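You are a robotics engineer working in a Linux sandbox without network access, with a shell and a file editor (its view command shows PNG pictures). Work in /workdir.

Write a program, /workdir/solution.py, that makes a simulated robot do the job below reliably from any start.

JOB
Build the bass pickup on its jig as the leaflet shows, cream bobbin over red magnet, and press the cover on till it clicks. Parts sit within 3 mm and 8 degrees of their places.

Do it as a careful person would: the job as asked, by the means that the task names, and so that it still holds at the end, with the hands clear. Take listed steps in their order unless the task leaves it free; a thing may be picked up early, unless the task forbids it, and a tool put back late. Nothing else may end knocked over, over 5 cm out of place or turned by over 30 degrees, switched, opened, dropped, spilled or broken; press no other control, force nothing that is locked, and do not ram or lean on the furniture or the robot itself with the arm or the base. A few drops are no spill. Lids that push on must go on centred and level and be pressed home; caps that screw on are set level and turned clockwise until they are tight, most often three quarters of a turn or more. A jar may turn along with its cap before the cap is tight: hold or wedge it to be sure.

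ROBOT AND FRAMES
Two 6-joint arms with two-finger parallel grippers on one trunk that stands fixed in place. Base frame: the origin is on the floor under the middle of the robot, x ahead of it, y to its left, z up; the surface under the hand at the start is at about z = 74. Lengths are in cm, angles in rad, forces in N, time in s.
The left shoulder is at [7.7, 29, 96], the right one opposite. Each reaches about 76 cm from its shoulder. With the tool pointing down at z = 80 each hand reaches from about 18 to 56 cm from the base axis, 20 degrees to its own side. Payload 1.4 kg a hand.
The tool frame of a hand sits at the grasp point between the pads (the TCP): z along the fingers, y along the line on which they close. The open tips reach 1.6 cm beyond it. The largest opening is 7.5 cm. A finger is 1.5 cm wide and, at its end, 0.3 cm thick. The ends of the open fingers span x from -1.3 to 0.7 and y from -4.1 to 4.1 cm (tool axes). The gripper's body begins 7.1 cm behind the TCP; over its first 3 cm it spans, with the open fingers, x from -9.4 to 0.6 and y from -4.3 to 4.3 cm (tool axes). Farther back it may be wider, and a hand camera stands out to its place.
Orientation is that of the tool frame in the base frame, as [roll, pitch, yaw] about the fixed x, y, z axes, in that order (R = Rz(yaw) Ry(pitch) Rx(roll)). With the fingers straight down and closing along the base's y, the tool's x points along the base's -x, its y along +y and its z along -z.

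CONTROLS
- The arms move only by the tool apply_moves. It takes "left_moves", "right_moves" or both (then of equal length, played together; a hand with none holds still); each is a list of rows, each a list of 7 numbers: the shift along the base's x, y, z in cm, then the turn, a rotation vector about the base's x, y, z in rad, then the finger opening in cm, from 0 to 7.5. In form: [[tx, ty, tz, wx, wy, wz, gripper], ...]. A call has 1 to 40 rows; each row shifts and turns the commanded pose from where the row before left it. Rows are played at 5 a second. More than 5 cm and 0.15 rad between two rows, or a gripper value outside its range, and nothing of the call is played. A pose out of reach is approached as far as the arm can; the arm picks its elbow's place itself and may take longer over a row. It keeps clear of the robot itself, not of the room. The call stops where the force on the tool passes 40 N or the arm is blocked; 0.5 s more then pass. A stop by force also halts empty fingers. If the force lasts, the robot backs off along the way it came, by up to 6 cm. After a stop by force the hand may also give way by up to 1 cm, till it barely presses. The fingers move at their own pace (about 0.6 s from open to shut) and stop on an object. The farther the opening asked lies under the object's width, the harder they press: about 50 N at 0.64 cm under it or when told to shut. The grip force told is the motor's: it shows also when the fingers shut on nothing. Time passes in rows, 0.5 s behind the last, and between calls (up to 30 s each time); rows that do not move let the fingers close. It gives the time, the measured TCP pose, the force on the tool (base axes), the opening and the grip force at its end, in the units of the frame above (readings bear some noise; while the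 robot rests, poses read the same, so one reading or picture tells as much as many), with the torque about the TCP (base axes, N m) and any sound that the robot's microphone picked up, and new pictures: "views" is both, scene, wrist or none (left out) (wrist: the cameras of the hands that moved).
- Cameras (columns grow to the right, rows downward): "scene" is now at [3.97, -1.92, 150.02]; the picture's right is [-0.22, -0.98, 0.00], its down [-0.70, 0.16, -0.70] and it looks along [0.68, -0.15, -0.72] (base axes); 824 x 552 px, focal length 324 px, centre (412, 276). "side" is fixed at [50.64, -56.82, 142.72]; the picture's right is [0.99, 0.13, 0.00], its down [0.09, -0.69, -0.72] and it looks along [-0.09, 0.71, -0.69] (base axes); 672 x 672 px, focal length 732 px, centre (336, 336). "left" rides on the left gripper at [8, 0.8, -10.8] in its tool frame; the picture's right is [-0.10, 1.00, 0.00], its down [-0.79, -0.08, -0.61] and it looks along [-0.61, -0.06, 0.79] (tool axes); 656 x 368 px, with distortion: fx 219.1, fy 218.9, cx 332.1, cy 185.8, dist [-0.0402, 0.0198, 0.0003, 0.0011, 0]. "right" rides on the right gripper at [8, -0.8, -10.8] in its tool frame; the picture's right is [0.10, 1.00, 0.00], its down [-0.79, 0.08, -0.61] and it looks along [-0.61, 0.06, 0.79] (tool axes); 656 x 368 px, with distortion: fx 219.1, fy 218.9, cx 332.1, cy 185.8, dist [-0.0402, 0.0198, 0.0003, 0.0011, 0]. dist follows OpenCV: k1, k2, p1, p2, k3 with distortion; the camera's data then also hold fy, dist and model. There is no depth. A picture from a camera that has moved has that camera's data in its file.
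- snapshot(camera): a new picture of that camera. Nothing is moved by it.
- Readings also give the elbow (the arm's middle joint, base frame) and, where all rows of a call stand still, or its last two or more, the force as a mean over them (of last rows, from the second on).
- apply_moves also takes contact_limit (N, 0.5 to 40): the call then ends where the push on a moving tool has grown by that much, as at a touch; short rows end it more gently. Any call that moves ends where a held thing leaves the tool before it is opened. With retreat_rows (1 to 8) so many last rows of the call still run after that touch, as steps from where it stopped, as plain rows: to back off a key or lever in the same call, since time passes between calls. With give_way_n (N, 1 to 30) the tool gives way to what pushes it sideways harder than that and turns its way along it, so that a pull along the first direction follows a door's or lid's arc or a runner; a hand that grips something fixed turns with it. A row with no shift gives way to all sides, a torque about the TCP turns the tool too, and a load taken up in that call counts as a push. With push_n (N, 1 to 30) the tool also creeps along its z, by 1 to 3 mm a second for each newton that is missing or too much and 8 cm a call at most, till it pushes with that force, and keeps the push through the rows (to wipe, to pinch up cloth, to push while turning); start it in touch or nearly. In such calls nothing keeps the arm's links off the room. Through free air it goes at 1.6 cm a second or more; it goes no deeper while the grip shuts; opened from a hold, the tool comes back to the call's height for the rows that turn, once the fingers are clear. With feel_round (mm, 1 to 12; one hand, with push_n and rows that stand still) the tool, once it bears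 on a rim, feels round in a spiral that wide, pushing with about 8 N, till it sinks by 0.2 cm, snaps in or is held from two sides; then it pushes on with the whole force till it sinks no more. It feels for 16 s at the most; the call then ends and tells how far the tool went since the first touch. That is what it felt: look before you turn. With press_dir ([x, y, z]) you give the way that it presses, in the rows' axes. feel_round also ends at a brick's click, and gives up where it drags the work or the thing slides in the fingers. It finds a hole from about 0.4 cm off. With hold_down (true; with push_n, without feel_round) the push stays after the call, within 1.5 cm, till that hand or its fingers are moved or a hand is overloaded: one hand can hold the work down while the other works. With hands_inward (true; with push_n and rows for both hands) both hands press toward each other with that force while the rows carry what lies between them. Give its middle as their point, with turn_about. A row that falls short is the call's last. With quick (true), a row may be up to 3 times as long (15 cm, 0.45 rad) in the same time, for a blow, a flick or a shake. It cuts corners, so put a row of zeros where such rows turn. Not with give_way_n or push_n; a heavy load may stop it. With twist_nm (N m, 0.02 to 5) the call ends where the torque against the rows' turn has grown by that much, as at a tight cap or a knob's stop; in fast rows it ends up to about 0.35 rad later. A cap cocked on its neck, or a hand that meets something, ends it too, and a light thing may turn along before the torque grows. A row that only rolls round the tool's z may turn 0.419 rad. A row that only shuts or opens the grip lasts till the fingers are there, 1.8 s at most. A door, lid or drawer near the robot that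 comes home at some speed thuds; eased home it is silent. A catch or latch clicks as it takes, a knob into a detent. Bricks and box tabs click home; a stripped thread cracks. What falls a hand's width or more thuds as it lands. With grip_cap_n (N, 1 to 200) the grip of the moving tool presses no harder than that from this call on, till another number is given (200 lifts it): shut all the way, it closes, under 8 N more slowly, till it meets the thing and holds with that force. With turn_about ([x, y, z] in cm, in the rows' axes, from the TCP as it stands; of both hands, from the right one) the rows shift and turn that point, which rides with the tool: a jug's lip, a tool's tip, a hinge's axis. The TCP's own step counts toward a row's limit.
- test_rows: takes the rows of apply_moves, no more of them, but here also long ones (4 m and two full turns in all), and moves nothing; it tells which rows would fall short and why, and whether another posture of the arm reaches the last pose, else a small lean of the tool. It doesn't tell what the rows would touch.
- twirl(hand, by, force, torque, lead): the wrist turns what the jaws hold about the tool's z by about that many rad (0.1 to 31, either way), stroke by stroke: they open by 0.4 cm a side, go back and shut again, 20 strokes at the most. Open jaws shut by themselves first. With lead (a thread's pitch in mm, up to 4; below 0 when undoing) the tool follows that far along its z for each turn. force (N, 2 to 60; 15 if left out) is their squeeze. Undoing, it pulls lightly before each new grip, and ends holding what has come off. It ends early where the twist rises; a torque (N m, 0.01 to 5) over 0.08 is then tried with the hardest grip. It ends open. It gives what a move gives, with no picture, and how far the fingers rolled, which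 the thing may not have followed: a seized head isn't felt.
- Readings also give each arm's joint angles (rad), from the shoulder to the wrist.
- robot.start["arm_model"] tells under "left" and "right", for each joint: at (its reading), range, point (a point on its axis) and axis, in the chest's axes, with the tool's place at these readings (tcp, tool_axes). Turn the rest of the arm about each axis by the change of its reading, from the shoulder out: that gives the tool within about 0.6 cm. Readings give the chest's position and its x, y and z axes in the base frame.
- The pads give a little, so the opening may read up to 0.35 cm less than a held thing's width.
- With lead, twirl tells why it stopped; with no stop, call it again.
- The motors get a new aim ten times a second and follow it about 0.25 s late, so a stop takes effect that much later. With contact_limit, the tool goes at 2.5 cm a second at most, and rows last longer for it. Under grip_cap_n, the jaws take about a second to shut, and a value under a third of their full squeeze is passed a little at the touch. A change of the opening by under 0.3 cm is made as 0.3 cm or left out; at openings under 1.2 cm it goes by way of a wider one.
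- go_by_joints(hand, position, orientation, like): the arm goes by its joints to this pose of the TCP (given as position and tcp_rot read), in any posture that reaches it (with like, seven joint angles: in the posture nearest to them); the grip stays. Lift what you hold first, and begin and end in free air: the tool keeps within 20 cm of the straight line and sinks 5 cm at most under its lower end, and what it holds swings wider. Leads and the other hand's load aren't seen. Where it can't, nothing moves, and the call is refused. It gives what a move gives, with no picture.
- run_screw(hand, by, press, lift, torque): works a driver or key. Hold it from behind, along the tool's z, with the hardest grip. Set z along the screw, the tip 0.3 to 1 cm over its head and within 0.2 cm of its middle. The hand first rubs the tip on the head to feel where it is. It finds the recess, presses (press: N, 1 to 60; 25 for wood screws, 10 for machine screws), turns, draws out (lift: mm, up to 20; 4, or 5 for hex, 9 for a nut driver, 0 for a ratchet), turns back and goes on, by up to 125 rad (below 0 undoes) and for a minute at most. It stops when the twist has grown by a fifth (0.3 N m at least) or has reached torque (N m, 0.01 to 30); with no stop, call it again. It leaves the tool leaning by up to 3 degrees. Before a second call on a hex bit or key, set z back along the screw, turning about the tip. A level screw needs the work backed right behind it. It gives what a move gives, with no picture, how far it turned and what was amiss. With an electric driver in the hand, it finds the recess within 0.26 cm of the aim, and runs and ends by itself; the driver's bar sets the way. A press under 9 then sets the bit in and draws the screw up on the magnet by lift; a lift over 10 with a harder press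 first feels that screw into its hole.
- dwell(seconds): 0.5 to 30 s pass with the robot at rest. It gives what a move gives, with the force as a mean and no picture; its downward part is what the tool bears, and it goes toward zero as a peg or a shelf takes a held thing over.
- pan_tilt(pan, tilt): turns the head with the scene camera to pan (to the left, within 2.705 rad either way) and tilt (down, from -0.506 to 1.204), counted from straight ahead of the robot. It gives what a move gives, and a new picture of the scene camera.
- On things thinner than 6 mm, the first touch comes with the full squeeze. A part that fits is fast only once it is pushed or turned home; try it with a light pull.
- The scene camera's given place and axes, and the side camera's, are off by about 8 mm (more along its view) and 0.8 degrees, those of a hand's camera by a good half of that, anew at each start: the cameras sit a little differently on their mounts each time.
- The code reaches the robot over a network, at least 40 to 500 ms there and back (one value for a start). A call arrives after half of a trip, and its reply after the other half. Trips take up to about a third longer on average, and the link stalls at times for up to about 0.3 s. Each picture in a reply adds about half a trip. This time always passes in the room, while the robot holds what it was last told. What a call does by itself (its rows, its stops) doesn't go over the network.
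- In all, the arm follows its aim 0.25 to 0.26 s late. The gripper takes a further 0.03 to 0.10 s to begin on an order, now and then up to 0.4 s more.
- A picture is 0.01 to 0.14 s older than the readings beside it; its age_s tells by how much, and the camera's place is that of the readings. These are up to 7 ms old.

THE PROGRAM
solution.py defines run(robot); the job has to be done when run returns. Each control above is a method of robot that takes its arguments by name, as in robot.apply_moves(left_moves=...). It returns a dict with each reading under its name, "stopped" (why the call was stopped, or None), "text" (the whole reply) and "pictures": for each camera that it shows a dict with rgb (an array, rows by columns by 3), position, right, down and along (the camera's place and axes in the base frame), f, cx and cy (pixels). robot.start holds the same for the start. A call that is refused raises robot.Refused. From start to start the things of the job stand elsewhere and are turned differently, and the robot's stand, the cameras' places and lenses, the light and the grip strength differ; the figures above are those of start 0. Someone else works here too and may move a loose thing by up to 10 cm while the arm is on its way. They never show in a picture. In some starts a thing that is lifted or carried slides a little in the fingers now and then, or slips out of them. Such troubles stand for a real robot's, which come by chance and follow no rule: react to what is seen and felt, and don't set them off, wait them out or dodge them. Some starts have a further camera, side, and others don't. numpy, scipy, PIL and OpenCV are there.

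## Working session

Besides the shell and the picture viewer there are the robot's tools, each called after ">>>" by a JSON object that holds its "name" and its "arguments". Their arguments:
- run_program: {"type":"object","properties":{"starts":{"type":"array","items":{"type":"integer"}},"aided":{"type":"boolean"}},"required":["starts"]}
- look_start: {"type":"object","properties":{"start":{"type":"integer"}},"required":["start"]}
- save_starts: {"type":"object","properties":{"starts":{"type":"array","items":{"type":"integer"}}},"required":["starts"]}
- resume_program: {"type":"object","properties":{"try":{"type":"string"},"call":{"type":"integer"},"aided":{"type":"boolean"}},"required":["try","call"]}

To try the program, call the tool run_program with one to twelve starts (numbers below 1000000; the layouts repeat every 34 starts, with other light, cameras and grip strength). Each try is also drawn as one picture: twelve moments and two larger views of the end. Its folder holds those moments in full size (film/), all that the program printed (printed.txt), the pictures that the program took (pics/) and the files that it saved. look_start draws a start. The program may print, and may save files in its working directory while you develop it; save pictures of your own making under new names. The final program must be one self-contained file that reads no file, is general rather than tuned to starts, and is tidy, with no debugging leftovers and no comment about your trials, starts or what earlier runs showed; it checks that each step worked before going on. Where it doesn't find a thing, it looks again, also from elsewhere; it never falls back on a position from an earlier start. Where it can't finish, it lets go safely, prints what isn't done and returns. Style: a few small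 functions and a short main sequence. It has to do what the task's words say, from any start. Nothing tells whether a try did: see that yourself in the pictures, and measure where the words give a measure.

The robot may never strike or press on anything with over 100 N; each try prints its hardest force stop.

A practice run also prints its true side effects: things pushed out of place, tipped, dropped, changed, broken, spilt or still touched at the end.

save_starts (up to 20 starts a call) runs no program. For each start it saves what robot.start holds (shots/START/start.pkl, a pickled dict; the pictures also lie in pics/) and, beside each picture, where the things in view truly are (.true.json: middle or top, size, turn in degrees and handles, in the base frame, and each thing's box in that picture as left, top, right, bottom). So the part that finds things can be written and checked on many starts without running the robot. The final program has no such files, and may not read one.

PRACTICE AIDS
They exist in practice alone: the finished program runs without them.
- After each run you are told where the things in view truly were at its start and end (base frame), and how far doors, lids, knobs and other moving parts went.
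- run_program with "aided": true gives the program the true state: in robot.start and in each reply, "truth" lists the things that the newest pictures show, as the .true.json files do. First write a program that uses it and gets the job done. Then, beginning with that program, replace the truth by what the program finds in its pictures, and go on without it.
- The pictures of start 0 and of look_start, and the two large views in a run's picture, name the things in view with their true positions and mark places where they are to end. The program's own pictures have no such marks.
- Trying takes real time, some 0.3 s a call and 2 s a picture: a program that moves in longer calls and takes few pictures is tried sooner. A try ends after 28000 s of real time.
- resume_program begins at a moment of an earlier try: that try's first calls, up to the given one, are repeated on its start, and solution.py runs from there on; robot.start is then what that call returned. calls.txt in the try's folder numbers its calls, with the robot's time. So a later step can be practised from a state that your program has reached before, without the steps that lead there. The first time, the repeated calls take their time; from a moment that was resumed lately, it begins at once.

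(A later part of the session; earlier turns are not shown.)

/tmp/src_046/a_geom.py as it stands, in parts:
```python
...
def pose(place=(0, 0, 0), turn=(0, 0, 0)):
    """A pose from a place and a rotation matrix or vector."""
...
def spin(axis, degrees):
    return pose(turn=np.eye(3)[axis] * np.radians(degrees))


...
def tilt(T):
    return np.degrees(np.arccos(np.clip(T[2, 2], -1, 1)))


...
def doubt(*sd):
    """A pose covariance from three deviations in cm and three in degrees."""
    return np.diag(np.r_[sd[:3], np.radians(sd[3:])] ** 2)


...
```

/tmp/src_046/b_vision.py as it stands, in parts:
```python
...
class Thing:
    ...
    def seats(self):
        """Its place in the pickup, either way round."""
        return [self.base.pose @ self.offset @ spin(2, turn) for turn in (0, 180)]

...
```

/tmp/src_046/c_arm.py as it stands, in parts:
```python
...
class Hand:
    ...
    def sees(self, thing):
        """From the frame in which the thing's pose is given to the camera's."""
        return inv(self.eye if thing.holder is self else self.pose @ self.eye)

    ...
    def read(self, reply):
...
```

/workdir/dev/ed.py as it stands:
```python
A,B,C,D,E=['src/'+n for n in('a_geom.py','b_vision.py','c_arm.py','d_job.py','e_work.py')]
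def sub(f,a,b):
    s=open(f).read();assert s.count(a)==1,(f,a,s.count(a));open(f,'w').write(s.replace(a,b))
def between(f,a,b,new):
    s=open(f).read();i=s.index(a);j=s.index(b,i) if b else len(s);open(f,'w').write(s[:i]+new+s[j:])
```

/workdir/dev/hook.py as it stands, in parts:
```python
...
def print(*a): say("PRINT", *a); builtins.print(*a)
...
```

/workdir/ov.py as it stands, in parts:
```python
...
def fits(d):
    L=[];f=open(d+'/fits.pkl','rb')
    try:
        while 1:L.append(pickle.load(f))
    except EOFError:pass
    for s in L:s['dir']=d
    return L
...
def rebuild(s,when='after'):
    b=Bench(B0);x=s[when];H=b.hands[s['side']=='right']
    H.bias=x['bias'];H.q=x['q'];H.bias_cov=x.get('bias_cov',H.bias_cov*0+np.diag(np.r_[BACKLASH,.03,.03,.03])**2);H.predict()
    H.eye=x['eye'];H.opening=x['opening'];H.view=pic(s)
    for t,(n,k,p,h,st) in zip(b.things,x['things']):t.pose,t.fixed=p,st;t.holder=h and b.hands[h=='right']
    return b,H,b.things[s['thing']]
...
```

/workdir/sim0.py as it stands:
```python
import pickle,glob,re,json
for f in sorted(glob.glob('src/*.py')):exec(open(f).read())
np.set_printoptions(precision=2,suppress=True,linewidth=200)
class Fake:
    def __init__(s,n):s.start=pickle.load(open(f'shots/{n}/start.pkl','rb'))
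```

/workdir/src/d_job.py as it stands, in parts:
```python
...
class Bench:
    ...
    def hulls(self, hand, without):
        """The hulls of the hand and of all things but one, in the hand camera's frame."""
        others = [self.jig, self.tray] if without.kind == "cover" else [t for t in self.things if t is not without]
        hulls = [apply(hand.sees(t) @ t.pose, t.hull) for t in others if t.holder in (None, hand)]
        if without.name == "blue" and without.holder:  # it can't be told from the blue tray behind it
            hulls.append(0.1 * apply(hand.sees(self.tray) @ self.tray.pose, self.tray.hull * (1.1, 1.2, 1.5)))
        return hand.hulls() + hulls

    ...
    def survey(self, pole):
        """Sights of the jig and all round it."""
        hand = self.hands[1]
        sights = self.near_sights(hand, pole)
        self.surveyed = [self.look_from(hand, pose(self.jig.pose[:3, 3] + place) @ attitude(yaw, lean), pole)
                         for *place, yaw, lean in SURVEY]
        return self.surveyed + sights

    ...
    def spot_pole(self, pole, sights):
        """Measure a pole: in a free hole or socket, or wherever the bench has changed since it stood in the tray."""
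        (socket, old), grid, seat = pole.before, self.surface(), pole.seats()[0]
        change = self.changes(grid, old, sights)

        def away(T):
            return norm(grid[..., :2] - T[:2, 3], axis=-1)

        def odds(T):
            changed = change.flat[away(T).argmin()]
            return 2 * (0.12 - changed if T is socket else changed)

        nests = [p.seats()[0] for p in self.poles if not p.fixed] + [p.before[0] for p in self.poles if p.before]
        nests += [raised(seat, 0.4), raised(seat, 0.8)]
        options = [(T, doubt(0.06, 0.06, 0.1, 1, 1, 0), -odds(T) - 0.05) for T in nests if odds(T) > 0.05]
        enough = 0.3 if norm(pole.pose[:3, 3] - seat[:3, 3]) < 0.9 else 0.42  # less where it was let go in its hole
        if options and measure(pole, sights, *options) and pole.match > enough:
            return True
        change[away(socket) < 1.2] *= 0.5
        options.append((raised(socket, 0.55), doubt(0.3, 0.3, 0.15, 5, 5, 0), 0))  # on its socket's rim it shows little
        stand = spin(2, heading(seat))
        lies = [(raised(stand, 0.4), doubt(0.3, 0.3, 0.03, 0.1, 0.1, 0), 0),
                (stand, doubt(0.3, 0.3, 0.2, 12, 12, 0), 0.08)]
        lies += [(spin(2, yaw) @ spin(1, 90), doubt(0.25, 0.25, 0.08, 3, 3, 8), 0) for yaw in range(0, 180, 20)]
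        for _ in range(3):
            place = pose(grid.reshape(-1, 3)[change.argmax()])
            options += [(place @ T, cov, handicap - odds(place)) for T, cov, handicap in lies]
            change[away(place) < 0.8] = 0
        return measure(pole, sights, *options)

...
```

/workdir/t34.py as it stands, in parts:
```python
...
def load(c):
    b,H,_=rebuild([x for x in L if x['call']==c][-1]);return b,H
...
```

```bash
cd /workdir && cat ov.py | head -40; python3 ov.py 3 - 3 048:308 224 228 258 309 318 337 2>&1 | tail -3
```

```text
# ov.py zoom crop cols run:start call... : overlay of logged looks (negative call: no overlay)
import sys,os
exec(open('sim0.py').read())
from PIL import Image
def fits(d):
    L=[];f=open(d+'/fits.pkl','rb')
    try:
        while 1:L.append(pickle.load(f))
    except EOFError:pass
    for s in L:s['dir']=d
    return L
def pic(s,side=None,k=None):
    p=sorted(glob.glob(f"{s['dir']}/pics/*_{side or s['side']}.png"))[k or s['pic']]
    j=json.load(open(p[:-3]+'json'));j['rgb']=np.array(Image.open(p).convert('RGB'));return View(j)
B0=Fake(0)
def rebuild(s,when='after'):
    b=Bench(B0);x=s[when];H=b.hands[s['side']=='right']
    H.bias=x['bias'];H.q=x['q'];H.bias_cov=x.get('bias_cov',H.bias_cov*0+np.diag(np.r_[BACKLASH,.03,.03,.03])**2);H.predict()
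    H.eye=x['eye'];H.opening=x['opening'];H.view=pic(s)
    for t,(n,k,p,h,st) in zip(b.things,x['things']):t.pose,t.fixed=p,st;t.holder=h and b.hands[h=='right']
    return b,H,b.things[s['thing']]
def draw(b,H,th,z=1,crop=None,gain=1):
    v=H.view;im=cv2.resize(np.clip(v.image*gain,0,255).astype(np.uint8)[...,::-1],None,fx=z,fy=z,interpolation=cv2.INTER_CUBIC)
    for t in th:
        P,uv,_,ok=trace(v,visible(t,H.sees(t)@t.pose,b.hulls(H,t)),H.sees(t)@t.pose)
        for u in uv[ok]:cv2.circle(im,tuple(np.round(((u+.5)*z-.5)*16).astype(int)),12,(0,255,0) if t is not th[-1] else (255,0,255),-1,cv2.LINE_AA,4)
    if crop:x0,y0,x1,y1=[int(c*z) for c in crop];im=im[y0:y1,x0:x1]
    return im.copy()
def sheet(ims,cols,out='m0.png'):
    while len(ims)%cols:ims.append(0*ims[0])
    cv2.imwrite(out,np.vstack([np.hstack(ims[i:i+cols]) for i in range(0,len(ims),cols)]))
if __name__=='__main__':
    z=float(sys.argv[1]);crop=None if sys.argv[2]=='-' else list(map(int,sys.argv[2].split(',')));ims=[]
    for a in sys.argv[4:]:
        if not a.lstrip('-').isdigit():d='runs/'+a.replace(':','_start');L=fits(d);continue
        S=[x for x in L if x['call']==abs(int(a))];b,H,t=rebuild(S[-1]);t=b.things[max(x['thing'] for x in S)]
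        im=draw(b,H,[x for x in b.things if x.fixed and x is not t]+[t] if int(a)>0 else [],z,crop);cv2.putText(im,a,(3,14),0,.5,(0,255,0),1);ims.append(im)
    sheet(ims,int(sys.argv[3]))
```

```bash
cd /workdir && python3 ov.py 1.8 200,0,460,200 3 048:308 -224 -228 259 309 318 337 2>&1 | tail -3
```

```text
(no output)
```

View /workdir/m0.png

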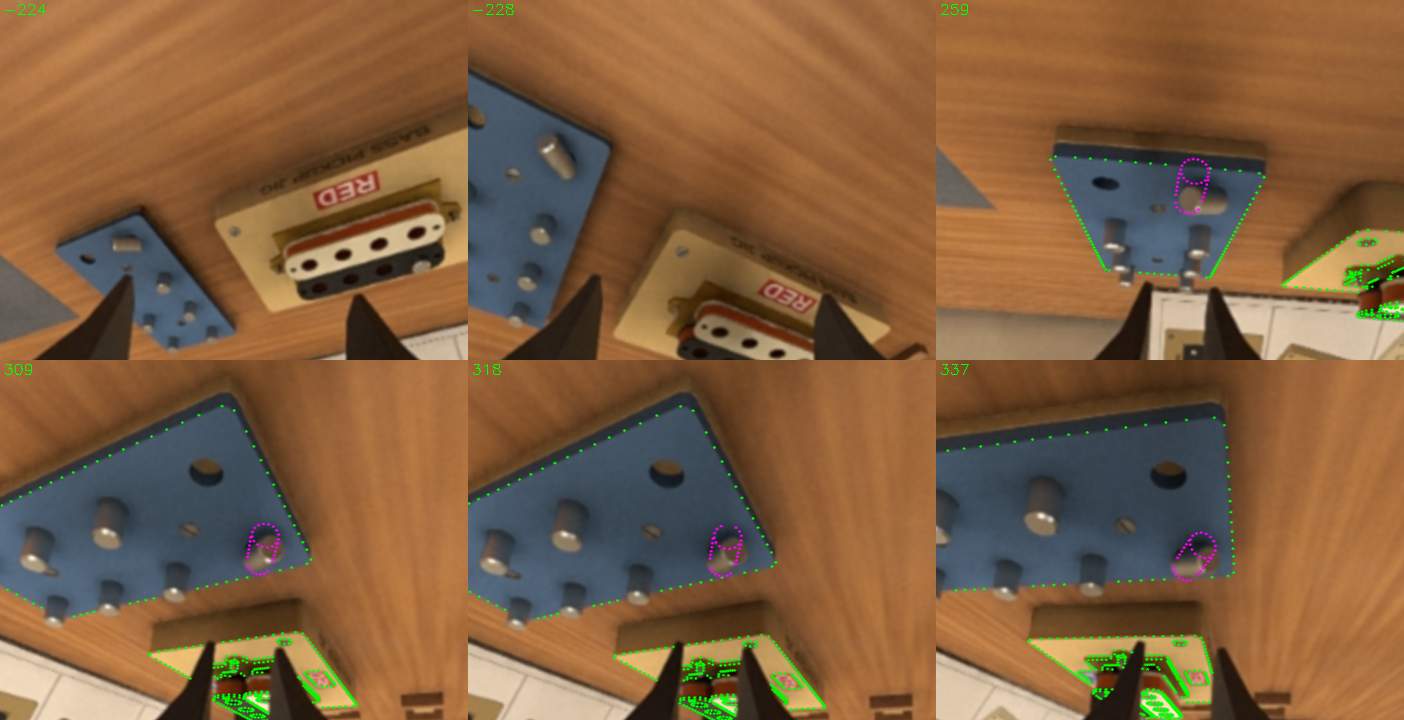

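```bash
cd /workdir && cat > /tmp/edit6.py <<'EOF'
exec(open('dev/ed.py').read())
sub(D, '''        for _ in range(3):
            place = pose(grid''', '''        lies += [(spin(2, yaw) @ spin(1, 45), doubt(0.25, 0.25, 0.15, 9, 9, 9), 0.05) for yaw in range(0, 360, 45)]
        for _ in range(3):
            place = pose(grid''')
EOF
python3 /tmp/edit6.py; cat sim0.py | head -20; cat > t_pole.py <<'EOF'
import sys
exec(open('ov.py').read().split("if __name__")[0])
import time
def loadall(p):
    L=[];f=open(p,'rb')
    try:
        while 1:L.append(pickle.load(f))
    except EOFError:pass
    return L
def sights_of(L,sv,pole_i):
    O=[s for s in L if s['thing']==0 and 'n' not in s and s['side']=='right' and s['call']<=sv['call']]
    out=[]
    for s in O[-3:]:
        b,H,_=rebuild(s);p=b.poles[pole_i];out.append((H.view,H.sees(p),b.hulls(H,p)))
    return b,out
def test(d):
    L=fits(d);S=loadall(d+'/survey.pkl')
    first=[s for s in L if s['thing']==0 and 'n' not in s and s['call']<=S[0]['call']][-1]
    sockets=[p.pose for p in rebuild(first)[0].poles]
    last={}
    prev=S[0]
    for sv in S[1:]:
        i=sv['pole']
        if i not in last: last[i]=prev
        prev=sv
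        b,new=sights_of(L,sv,i);_,old=sights_of(L,last[i],i)
        p=b.poles[i]
        if norm(p.pose[:3,3]-p.seats()[0][:3,3])<0.9 and sv['n']==4: continue
        for k,q in enumerate(b.poles):
            if k<=i:q.before=(sockets[k],old)
        t=time.time();r=b.spot_pole(p,new)
        print(d[5:],sv['call'],i,r,round(p.match,2),p.pose[:3,3].round(2),round(tilt(p.pose)),round(time.time()-t,1),flush=True)
for d in sys.argv[1:]: test('runs/'+d)
EOF
python3 t_pole.py 048_start308 2>&1 | tail -30
```

```text
import pickle,glob,re,json
for f in sorted(glob.glob('src/*.py')):exec(open(f).read())
np.set_printoptions(precision=2,suppress=True,linewidth=200)
class Fake:
    def __init__(s,n):s.start=pickle.load(open(f'shots/{n}/start.pkl','rb'))
048_start308 224 1 True 0.46 [ 48.   -13.9   75.55] 63 2.8
048_start308 234 1 True 0.46 [ 48.   -13.9   75.55] 64 2.8
048_start308 244 1 True 0.44 [ 48.02 -13.9   75.57] 64 2.7
048_start308 254 1 True 0.46 [ 48.   -13.89  75.55] 64 2.8
048_start308 267 1 True 0.45 [ 48.02 -13.91  75.57] 64 2.8
048_start308 277 1 True 0.42 [ 48.01 -13.91  75.58] 64 2.9
048_start308 287 1 True 0.44 [ 48.01 -13.92  75.54] 63 2.9
048_start308 297 1 True 0.43 [ 47.99 -13.9   75.59] 63 2.9
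048_start308 304 1 True 0.42 [ 48.   -13.93  75.56] 62 3.0
048_start308 317 1 True 0.46 [ 48.   -13.9   75.58] 64 3.1
048_start308 326 1 True 0.44 [ 48.01 -13.92  75.55] 62 3.3
048_start308 336 1 True 0.45 [ 48.02 -13.95  75.56] 62 3.1
048_start308 357 1 True 0.48 [37.98 -0.55 74.93] 0 3.1
048_start308 469 5 True 0.45 [ 55.06 -14.07  75.52] 90 2.9
048_start308 490 5 True 0.52 [38.04 -0.63 74.92] 0 2.9
048_start308 536 6 True 0.47 [ 58.92 -17.92  76.  ] 0 3.0
048_start308 583 7 True 0.4 [ 59.48 -14.04  75.98] 0 2.9
048_start308 590 7 True 0.37 [ 59.47 -14.03  75.99] 0 3.5
048_start308 597 7 True 0.37 [ 59.49 -14.03  75.97] 0 3.0
048_start308 608 7 True 0.38 [ 59.49 -14.02  75.99] 0 3.4
048_start308 615 7 True 0.36 [ 59.47 -14.04  75.98] 0 2.9
```

```bash
cd /workdir && cat src/*.py > solution.py && awk 'length>120' solution.py | wc -l && python3 -m py_compile solution.py && wc solution.py && cat solution.py | head -420
```

```text
0
 1439  9604 71523 solution.py
"""Builds a bass pickup on its jig with two soft-jointed arms.

The parts are found by colour and measured by fitting their edges in the hand
cameras' pictures. Every grasp and every placing is checked, and tried again
where it has failed. Lengths are in cm; poses are 4 x 4 matrices.
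"""
from collections import namedtuple
from contextlib import suppress
from itertools import islice, product

import cv2
import numpy as np
from numpy.linalg import inv, norm
from scipy.spatial import ConvexHull
from scipy.spatial.transform import Rotation

TABLE = 74.0
UP = np.array([0.0, 0.0, 1.0])
RNG = np.random.default_rng(0)


# ---------------------------------------------------------------- geometry

def first(items):
    return items[0]


def unit(v):
    return v / np.maximum(norm(v, axis=-1, keepdims=True), 1e-12)


def pose(place=(0, 0, 0), turn=(0, 0, 0)):
    """A pose from a place and a rotation matrix or vector."""
    turn = np.array(turn, float)
    T = np.eye(4)
    T[:3, :3] = turn if turn.ndim == 2 else cv2.Rodrigues(turn)[0]
    T[:3, 3] = place
    return T


def spin(axis, degrees):
    return pose(turn=np.eye(3)[axis] * np.radians(degrees))


def level(x, y, z, yaw):
    return pose((x, y, z)) @ spin(2, yaw)


def heading(T):
    return np.degrees(np.arctan2(T[1, 0], T[0, 0]))


def apply(T, points):
    return np.asarray(points) @ T[:3, :3].T + T[:3, 3]


def nudge(T, step):
    """T shifted by step[:3] and turned by step[3:] about its own origin."""
    moved = pose(turn=step[3:]) @ T
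    moved[:3, 3] = T[:3, 3] + step[:3]
    return moved


def gap(A, B):
    """The step that nudges A onto B."""
    turn = Rotation.from_matrix(B[:3, :3] @ A[:3, :3].T).as_rotvec()
    return np.r_[B[:3, 3] - A[:3, 3], turn]


def tilt(T):
    return np.degrees(np.arccos(np.clip(T[2, 2], -1, 1)))


def raised(T, height):
    return pose((0, 0, height)) @ T


def doubt(*sd):
    """A pose covariance from three deviations in cm and three in degrees."""
    return np.diag(np.r_[sd[:3], np.radians(sd[3:])] ** 2)


# ------------------------------------------------------------------ shapes
# An edge sample is a row: point, direction, the normals of the two faces that
# meet there, and a radius where it stands for the side of a rod.

def line(a, b, count, face=UP, other=None, radius=0.0):
    a, b = np.array(a, float), np.array(b, float)
    along = np.linspace(0, 1, count + 2)[1:-1]
    rest = np.r_[unit(b - a), face, face if other is None else other, radius]
    return np.c_[a + np.outer(along, b - a), np.tile(rest, (count, 1))]


def arc(x, y, z, radius, count, start=0.0, span=360.0, face=UP):
    angle = np.radians(start + span * (np.arange(count) + 0.5) / count)
    out = np.c_[np.cos(angle), np.sin(angle), 0 * angle]
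    return np.c_[radius * out + (x, y, z), np.cross(UP, out), 0 * out + face, out, 0 * angle]


def outline(length, width, z, radius=0.0, y=0.0, face=UP, pitch=0.4):
    """The rim of a face that is a rounded rectangle."""
    rows = []
    for k, (sx, sy) in enumerate([(1, 1), (-1, 1), (-1, -1), (1, -1)]):
        corner = np.array([sx * (length / 2 - radius), y + sy * (width / 2 - radius), z])
        out = spin(2, 90 * k)[:3, 0]
        run = (length if k % 2 else width) - 2 * radius
        end = corner + radius * out
        rows.append(line(end - run * np.cross(UP, out), end, round(run / pitch), face, out))
        if radius:
            rows.append(arc(*corner, radius, round(5 * radius), 90 * k, 90, face))
    return np.vstack(rows)


def rod(x, y, z0, z1, radius, count):
    return np.vstack([line((x, y, z0), (x, y, z1), count, radius=s * radius) for s in (1, -1)])


def carried(T, edges):
    return np.c_[apply(T, edges[:, :3]), (edges[:, 3:12].reshape(-1, 3) @ T[:3, :3].T).reshape(-1, 9), edges[:, 12]]


def block(length, width, z0, z1, x=0.0, y=0.0):
    return np.array(list(product((x - length / 2, x + length / 2), (y - width / 2, y + width / 2), (z0, z1))))


def bar_edges(size, counts):
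    rows = []
    for axis, sa, sb in product(range(3), (1, -1), (1, -1)):
        along, a, b = np.roll(np.eye(3), -axis, 0)
        middle, half = (sa * a + sb * b) * size / 2, along * size / 2
        rows.append(line(middle - half, middle + half, counts[axis], sa * a, sb * b))
    return np.vstack(rows)


def frame_points(*size):
    return bar_edges(np.array(size), [2 + int(side / 0.4) for side in size])[:, :3]


def plate_edges():
    rows = []
    for sx, sy in product((1, -1), repeat=2):
        rim = np.array([(0, 2.5, 0), (4.66, 2.5, 0), (4.66, 0.81, 0), (5.5, 0.51, 0), (5.73, 0, 0)]) * (sx, sy, 1)
        for a, b, count in zip(rim, rim[1:], (11, 5, 2, 1)):
            out = sx * sy * unit(np.cross(UP, b - a))
            rows += [line(a + 0.125 * UP, b + 0.125 * UP, count), line(a - 0.125 * UP, b - 0.125 * UP, count, out)]
        rows += [rod(3.9 * sx, 1.1 * sy, 0.2, 1.25, 0.15, 3), arc(5.2 * sx, 0, 0.125, 0.23, 4, 90 - 90 * sy, 180)]
    return np.vstack(rows)


def finger_edges(opening):
    rows = []
    for s in (1, -1):
        path = np.array([(-3.333, 0, -2.5), (-0.709, 0, 1.315), (0.706, 0, 1.315), (0.706, 0.234, 1.315),
                         (0.706, 0.708, -1.355), (0.706, 2.2, -4.916)])
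        path[:, 1] = s * (path[:, 1] + opening / 2)
        rows += [line(a, b, n, (1, 0, 0)) for a, b, n in zip(path, path[1:], (16, 0, 1, 10, 16))]
    return np.vstack(rows)


def finger_hulls(opening):
    cuts = [(1.32, -0.71, 0.24), (-1.36, -2.55, 0.71), (-4.9, -4.6, 2.2), (-7.0, -6.0, 2.8)]
    return [np.array([(x, s * (opening / 2 + y), z) for z, back, thick in pair
                      for x, y in ((0.71, 0), (0.71, thick), (back, 0), (back, 0.2))])
            for s in (1, -1) for pair in (cuts[:2], cuts[1:])]


def finger_points(opening):
    return np.vstack([np.linspace(hull[i], hull[j], 12) for hull in finger_hulls(opening)
                      for i, j in ((0, 4), (1, 5), (2, 6), (0, 2), (1, 3))])


POLE_X = 1.95 * np.array([-1.5, -0.5, 0.5, 1.5])
GRIPPER_BODY = block(10.1, 11.0, -11.0, -6.9, x=-4.35)
HAND_BULK = np.vstack([frame_points(10, width, height)[::2] - (4.4, 0, back)
                       for width, height, back in ((8.6, 3, 8.6), (11, 4, 12.1), (8, 13, 20.6))])
CAMERA_BULK = frame_points(4.2, 4.2, 2.3)[::2] - (0, 0, 1.15)
SIZES = dict(jig=(15, 9.6, 2.0), tray=(14, 7, 1.15), rest=(3.5, 2.0, 0.3), plate=(9.3, 5.0, 0.25),
             magnet=(7.2, 1.2, 0.6), bobbin=(8.6, 2.1, 1.2), cover=(9.15, 4.83, 2.1), pole=(0.95, 0.95, 1.8))
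BOXES = dict(plate=[block(9.3, 5, -0.125, 0.125), block(8.1, 2.5, 0, 1.5)],
             rest=[block(0.95, 5.9, -0.15, 0.75, x=x) for x in (2.2, -2.2)],
             stand=[block(1, 3.4, -1.3, -0.15, x=x) for x in (3, -3)],
             amplifier=[block(14.2, 32, 0, 5.8, x=-7.1), block(6, 28, 0, 11.8, x=-3.5),
                        block(7, 29.4, 0, 17.5, x=-10.2)])
EDGES = dict(
    jig=[outline(15, 9.6, 1, 0.5, pitch=0.5)]
    + [e for s in (1, -1) for e in (outline(3.4, 1.29, 1, y=3.72 * s), arc(-6.6 * s, 3.6 * s, 1, 0.35, 8),
                                    rod(5.2 * s, 0, 1.1, 1.8, 0.195, 3))],
    tray=[outline(14, 7, 0.575, 0.4, pitch=0.5)],
    rest=[line((x, -2.9, 0.75), (x, 2.9, 0.75), 14) for x in (2.68, 1.72, -1.72, -2.68)]
    + [line((-1.7, y, 0.15), (1.7, y, 0.15), 8) for y in (1, -1)],
    plate=[plate_edges()],
    magnet=[bar_edges(np.array([7.16, 1.165, 0.57]), (14, 8, 3))],
    bobbin=[outline(8.6, 2.11, 0.6, 0.85), outline(8.6, 2.11, 0.48, 0.85, face=-UP)]
    + [arc(x, 0, 0.6, 0.485, 12) for x in POLE_X] + [arc(x, 0, 0.6, 0.17, 6) for x in (3.9, -3.9)],
    cover=[outline(9.15, 4.83, 1.05, 0.77), outline(9.15, 4.83, -1.05, 0.77, face=-UP)]
    + [arc(x, y, 1.05, 0.527, 10) for x, y in product(POLE_X, (1.1, -1.1))],
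    pole=[rod(0, 0, -0.85, 0.85, 0.475, 6), arc(0, 0, 0.895, 0.445, 18), arc(0, 0, -0.88, 0.455, 16, face=-UP)])


# ------------------------------------------------------------------ vision

# Colour against the bench's wood: brightness, red over green, green over blue.
COLOURS = dict(jig=(0.5, -0.24, -0.13), tray=(0.0, -0.6, -0.7), rest=(0.2, -0.3, -0.02), plate=(-0.05, -0.12, 0.41),
               red=(-0.35, 0.72, -0.33), blue=(-0.2, -0.6, -0.92), cream=(0.68, -0.35, -0.38),
               black=(-0.55, -0.24, -0.4), cover=(-0.8, -0.28, -0.41), amplifier=(-0.55, 0.36, -0.36))
HUES = dict(red=((0, 1, -0.8), 0.4), blue=((0, -0.5, -1), 0.7))  # the plane that parts a magnet's colour from the rest
TINT = np.array([[1 / 3, 1, 0], [1 / 3, -1, 1], [1 / 3, 0, -1]])
FAINT = dict(pole=0.22, cover=0.27)  # the least match of things whose edges show poorly
CELL = 0.2
Fit = namedtuple("Fit", "match seen pose cov")  # match: the share of the seen samples that lie on picture edges


class Thing:
    """Something on the bench. While a hand holds it, its pose is in that hand's frame."""

    def __init__(self, name, kind):
        self.name, self.kind, self.size = name, kind, np.array(SIZES[kind], float)
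        self.label = name if name == kind else f"{name} {kind}"
        self.edges, self.hull = np.vstack(EDGES[kind]), block(*self.size[:2], -self.size[2] / 2, self.size[2] / 2)
        self.boxes = BOXES.get(kind, [self.hull])
        self.pose, self.holder, self.match = np.eye(4), None, 0.0
        self.base = self.offset = None  # the thing on which it belongs, and its pose on that
        self.fixed = self.taken = False  # whether it serves as a landmark, and whether a hand has had it
        self.before = None  # a pole's pose in the tray, with sights of the bench at that time
        self.taken_at, self.missed = None, []  # the poses of the tool at the last grasp, and at those that have failed

    def seats(self):
        """Its place in the pickup, either way round."""
        return [self.base.pose @ self.offset @ spin(2, turn) for turn in (0, 180)]

    def misfit(self):
        """The step from its seat to where it is, and how far each of its corners is from its place."""
        T = self.holder.pose @ self.pose if self.holder else self.pose
        seat = max(self.seats(), key=lambda S: S[:3, 0] @ T[:3, 0])
        if self.kind == "pole":
            seat = level(*seat[:3, 3], heading(T))
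        return gap(seat, T), apply(inv(seat) @ T, self.hull) - self.hull


class View:
    """One picture with its lens, and the camera's pose as the robot reads it."""

    def __init__(self, shot):
        self.focal = np.array([shot["f"], shot.get("fy", shot["f"])])
        self.centre = np.array([shot["cx"], shot["cy"]])
        self.lens = np.array(shot.get("dist", [0] * 5), float)
        axes = np.array([shot["right"], shot["down"], shot["along"]]).T
        self.pose = pose(shot["position"], Rotation.from_matrix(axes).as_matrix())
        self.image = cv2.GaussianBlur(np.asarray(shot["rgb"], np.float32), (0, 0), 0.6)
        self.oriented = None  # whether it has shown where the hand is; None till that is tried
        every = np.log(self.image[::3, ::3].reshape(-1, 3) + 8) @ TINT
        wood = (abs(every[:, 1] - 0.43) < 0.17) & (abs(every[:, 2] - 0.58) < 0.27) & (every[:, 0] > 4.2)
        self.wood = np.median(every[wood], 0) if wood.sum() > 200 else (4.85, 0.42, 0.58)

    def project(self, points):
        x, y = (points[:, :2] / np.maximum(points[:, 2:], 0.5)).T
        k1, k2, p1, p2 = self.lens[:4]
        r = np.minimum(x * x + y * y, 5)
        k = 1 + k1 * r + k2 * r * r
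        bent = np.c_[x * k + 2 * p1 * x * y + p2 * (r + 2 * x * x), y * k + 2 * p2 * x * y + p1 * (r + 2 * y * y)]
        return bent * self.focal + self.centre

    def inside(self, pixels):
        return ((pixels > 3) & (pixels < np.array(self.image.shape[1::-1]) - 4)).all(-1)

    def sample(self, pixels):
        return cv2.remap(self.image, pixels.astype(np.float32), None, cv2.INTER_CUBIC, borderMode=cv2.BORDER_REPLICATE)

    def tints(self, pixels):
        """Colours at these pixels, relative to the wood in the picture."""
        return np.log(np.maximum(self.sample(pixels), 0) + 8) @ TINT - self.wood


def hidden(points, hull):
    """Which of these points, in the camera's frame, lie behind the convex hull."""
    planes = ConvexHull(hull).equations
    rate = points @ planes[:, :3].T
    depth = -planes[:, 3] / np.where(abs(rate) < 1e-9, 1e-9, rate)
    enter, leave = np.where(rate < 0, depth, -9).max(1), np.where(rate >= 0, depth, 9).min(1)
    return (enter < leave) & (enter < 0.99) & (leave > 0)


def likeness(tints, name):
    colour = np.array(COLOURS[name])
    leeway = np.r_[0.25 if colour[0] > 0.4 else 0.45, np.full(2, 0.06 + 0.22 * norm(colour[1:]))]
    return np.exp(-0.5 * (((tints - colour) / leeway) ** 2).sum(-1))


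def level_grid(middle, reach):
    ticks = np.arange(-reach, reach, CELL)
    return np.stack(np.meshgrid(ticks, ticks, [0], indexing="ij"), -1)[:, :, 0] + middle


def grid_tints(view, frame, grid, hulls):
    """The colours at the points of a grid, and which of them the view shows."""
    points = apply(frame, grid.reshape(-1, 3))
    pixels = view.project(points)
    seen = view.inside(pixels) & (points[:, 2] > 2)
    for hull in hulls:
        seen[seen] = ~hidden(points[seen], hull)
    return view.tints(pixels.reshape(len(grid), -1, 2)), seen.reshape(len(grid), -1)


def colour_map(view, camera, name, middle, reach, hulls=()):
    """A level grid about middle, and how much each of its cells has the named colour."""
    grid = level_grid(middle, reach)
    tints, seen = grid_tints(view, inv(camera), grid, hulls)
    return grid, np.where(seen, np.minimum(2 * likeness(tints, name), 1), 0.3).astype(np.float32)


def differences(grid, old, new):
    """How well a small patch, in which two lists of like sights differ, fits each point of the grid."""
    total = count = 0
    for pair in zip(old, new):
        (was, shown), (now, seen) = (grid_tints(view, frame, grid, hulls) for view, frame, hulls in pair)
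        leeway = 0.2 * cv2.morphologyEx(was, cv2.MORPH_GRADIENT, np.ones((3, 3)))
        total += np.minimum(norm(np.maximum(abs(now - was) - leeway, 0), axis=-1), 0.3) * (shown & seen)
        count += shown & seen
    narrow, wide = (cv2.GaussianBlur(total / (count + 0.7), (0, 0), radius / CELL) for radius in (0.4, 1.5))
    return narrow - wide


def find(view, camera, thing, middle, reach, hulls=()):
    """The best level pose of a thing by colour and outline, near middle, and its score."""
    rise = 0 if thing.kind in ("magnet", "cover") else thing.size[2] / 2
    grid, alike = colour_map(view, camera, thing.name, middle + rise * UP, reach + 6, hulls)
    away = norm(grid[..., :2] - middle[:2], axis=-1)
    handicap = np.where(away > reach, 9, 0.1 * away / reach)
    half = int(thing.size[0] / 2 / CELL) + 12
    u, v = np.mgrid[-half:half + 1, -half:half + 1] * CELL
    best = (-9, None)
    for yaw in np.arange(0, 180, 3):
        c, s = np.cos(np.radians(yaw)), np.sin(np.radians(yaw))
        beyond = np.maximum(abs(c * u + s * v) - thing.size[0] / 2, abs(c * v - s * u) - thing.size[1] / 2)
        core = np.clip(0.5 - beyond / CELL, 0, 1)
        ring = np.clip(0.5 - (beyond - 0.9) / CELL, 0, 1) - core
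        score = cv2.filter2D(alike, -1, core / core.sum() - ring / ring.sum()) - handicap
        at = np.unravel_index(score.argmax(), score.shape)
        if score[at] > best[0]:
            best = (score[at], level(*grid[at][:2], middle[2], yaw))
    return best[1], best[0]


def trace(view, edges, T):
    """Camera points, pixels and picture normals of edge samples, and which face the camera."""
    points, along = apply(T, edges[:, :3]), edges[:, 3:6] @ T[:3, :3].T
    points = points + edges[:, 12:] * unit(np.cross(along, points))
    pixels = view.project(points)
    run = view.project(points + 0.01 * along) - pixels
    sight = unit(points) @ T[:3, :3]
    facing = np.minimum((edges[:, 6:9] * sight).sum(1), (edges[:, 9:12] * sight).sum(1)) < -0.12
    facing = np.where(edges[:, 12] != 0, norm(np.cross(edges[:, 3:6], sight), axis=1) > 0.4, facing)
    return points, pixels, unit(np.c_[run[:, 1], -run[:, 0]]), facing & (points[:, 2] > 2) & view.inside(pixels)


def silhouette(edges, T):
    """Those of a bar's edges that bound it as seen from the camera."""
    sight = unit(apply(T, edges[:, :3])) @ T[:3, :3]
    bounding = ((edges[:, 6:9] * sight).sum(1) < 0) != ((edges[:, 9:12] * sight).sum(1) < 0)
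    return np.c_[edges[:, :6], -sight, -sight, edges[:, 12]][bounding]


def edge_peaks(view, pixels, normals, radius, hue):
    """Offsets and weights of the four strongest picture edges along each normal; with a hue, of those that bound it."""
    steps = np.arange(-radius - 1.5, radius + 1.6, 0.5)
    path = pixels[:, None] + steps[None, :, None] * normals[:, None]
    side = 0.8 * np.c_[-normals[:, 1], normals[:, 0]][:, None]
    one, two = view.sample(path + side), view.sample(path - side)
    slope = norm((one + two)[:, 2:] - (one + two)[:, :-2], axis=2) / 2
    strength = np.maximum(slope - 0.5 * norm(one - two, axis=2)[:, 1:-1], 0)[:, 1:-1]
    a, b, c = slope[:, :-2], slope[:, 1:-1], slope[:, 2:]
    weight = ((b > a) & (b >= c)) * strength ** 1.5 / (strength ** 1.5 + 40)
    if hue:
        sides = [view.tints(path[:, 2:-2] + s * normals[:, None]) for s in (2, -2)]
        own = [np.clip((tints @ hue[0] - hue[1]) * 3 + 0.5, 0, 1) for tints in sides]
        weight = np.sqrt(weight) * abs(own[0] - own[1])
    offset = steps[2:-2] + 0.25 * np.clip((a - c) / np.minimum(a - 2 * b + c, -1e-6), -1, 1)
    top = np.argsort(-weight, 1)[:, :4]
    return np.take_along_axis(offset, top, 1), np.take_along_axis(weight, top, 1)


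def align(slopes, offsets, weights, prior, home, starts, widths):
    """From many starts, the step that lays most samples on picture edges."""
    steps = starts
    for width in widths:
        near = weights * np.exp(-0.5 * ((offsets - (steps @ slopes.T)[..., None]) / width) ** 2)
        share = near / (near.sum(2, keepdims=True) + 0.25) / (width + 0.15) ** 2
        info = (slopes.T * share.sum(2)[:, None]) @ slopes + prior
        steps = np.linalg.solve(info, ((share * offsets).sum(2) @ slopes + prior @ home)[..., None])[..., 0]
    match = (weights * np.exp(-0.5 * ((offsets - (steps @ slopes.T)[..., None]) / 0.7) ** 2)).max(2)
    best = (match.sum(1) - 0.25 * (((steps - home) @ prior) * (steps - home)).sum(1)).argmax()
    return steps[best], inv(info[best]), match[best]


def linearise(view, edges, place, T):
    """Pixels and normals of the seen edge samples, and how the pixels move with the pose."""
    _, pixels, normals, seen = trace(view, edges, place(T))
    moves = np.stack([trace(view, edges, place(nudge(T, d)))[1] - pixels for d in 1e-5 * np.eye(6)], -1) / 1e-5
    return pixels[seen], normals[seen], moves[seen]


def fit(shots, start, cov, hue=None):
    """Move a pose within its covariance till the edges fit the pictures.

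    A shot is a view, the edges that it may show, and the function that takes the pose to the edges' pose
    before the camera.
    """
    x, spread = np.zeros(6), cov + 1e-9 * np.eye(6)
    prior = inv(spread)
    for scale, tries, widths in ((1, 80, (3, 3, 2, 2, 1.4, 1, 0.8)), (0.35, 30, (1.5, 1.2, 1, 0.8, 0.7)),
                                 (0, 1, (0.9, 0.7, 0.6, 0.5)), (0, 1, (0.6, 0.5, 0.5))):
        starts = scale * RNG.standard_normal((tries, 6)) @ np.linalg.cholesky(spread).T
        starts[0] = 0
        clues = []
        for shot in shots:
            pixels, normals, moves = linearise(*shot, nudge(start, x))
            if len(pixels) >= 8:
                slopes = np.einsum("ni,nid->nd", normals, moves)
                radius = np.clip(2.5 * (starts @ slopes.T).std(), 3, 16)
                clues.append((slopes, *edge_peaks(shot[0], pixels, normals, radius, hue)))
```

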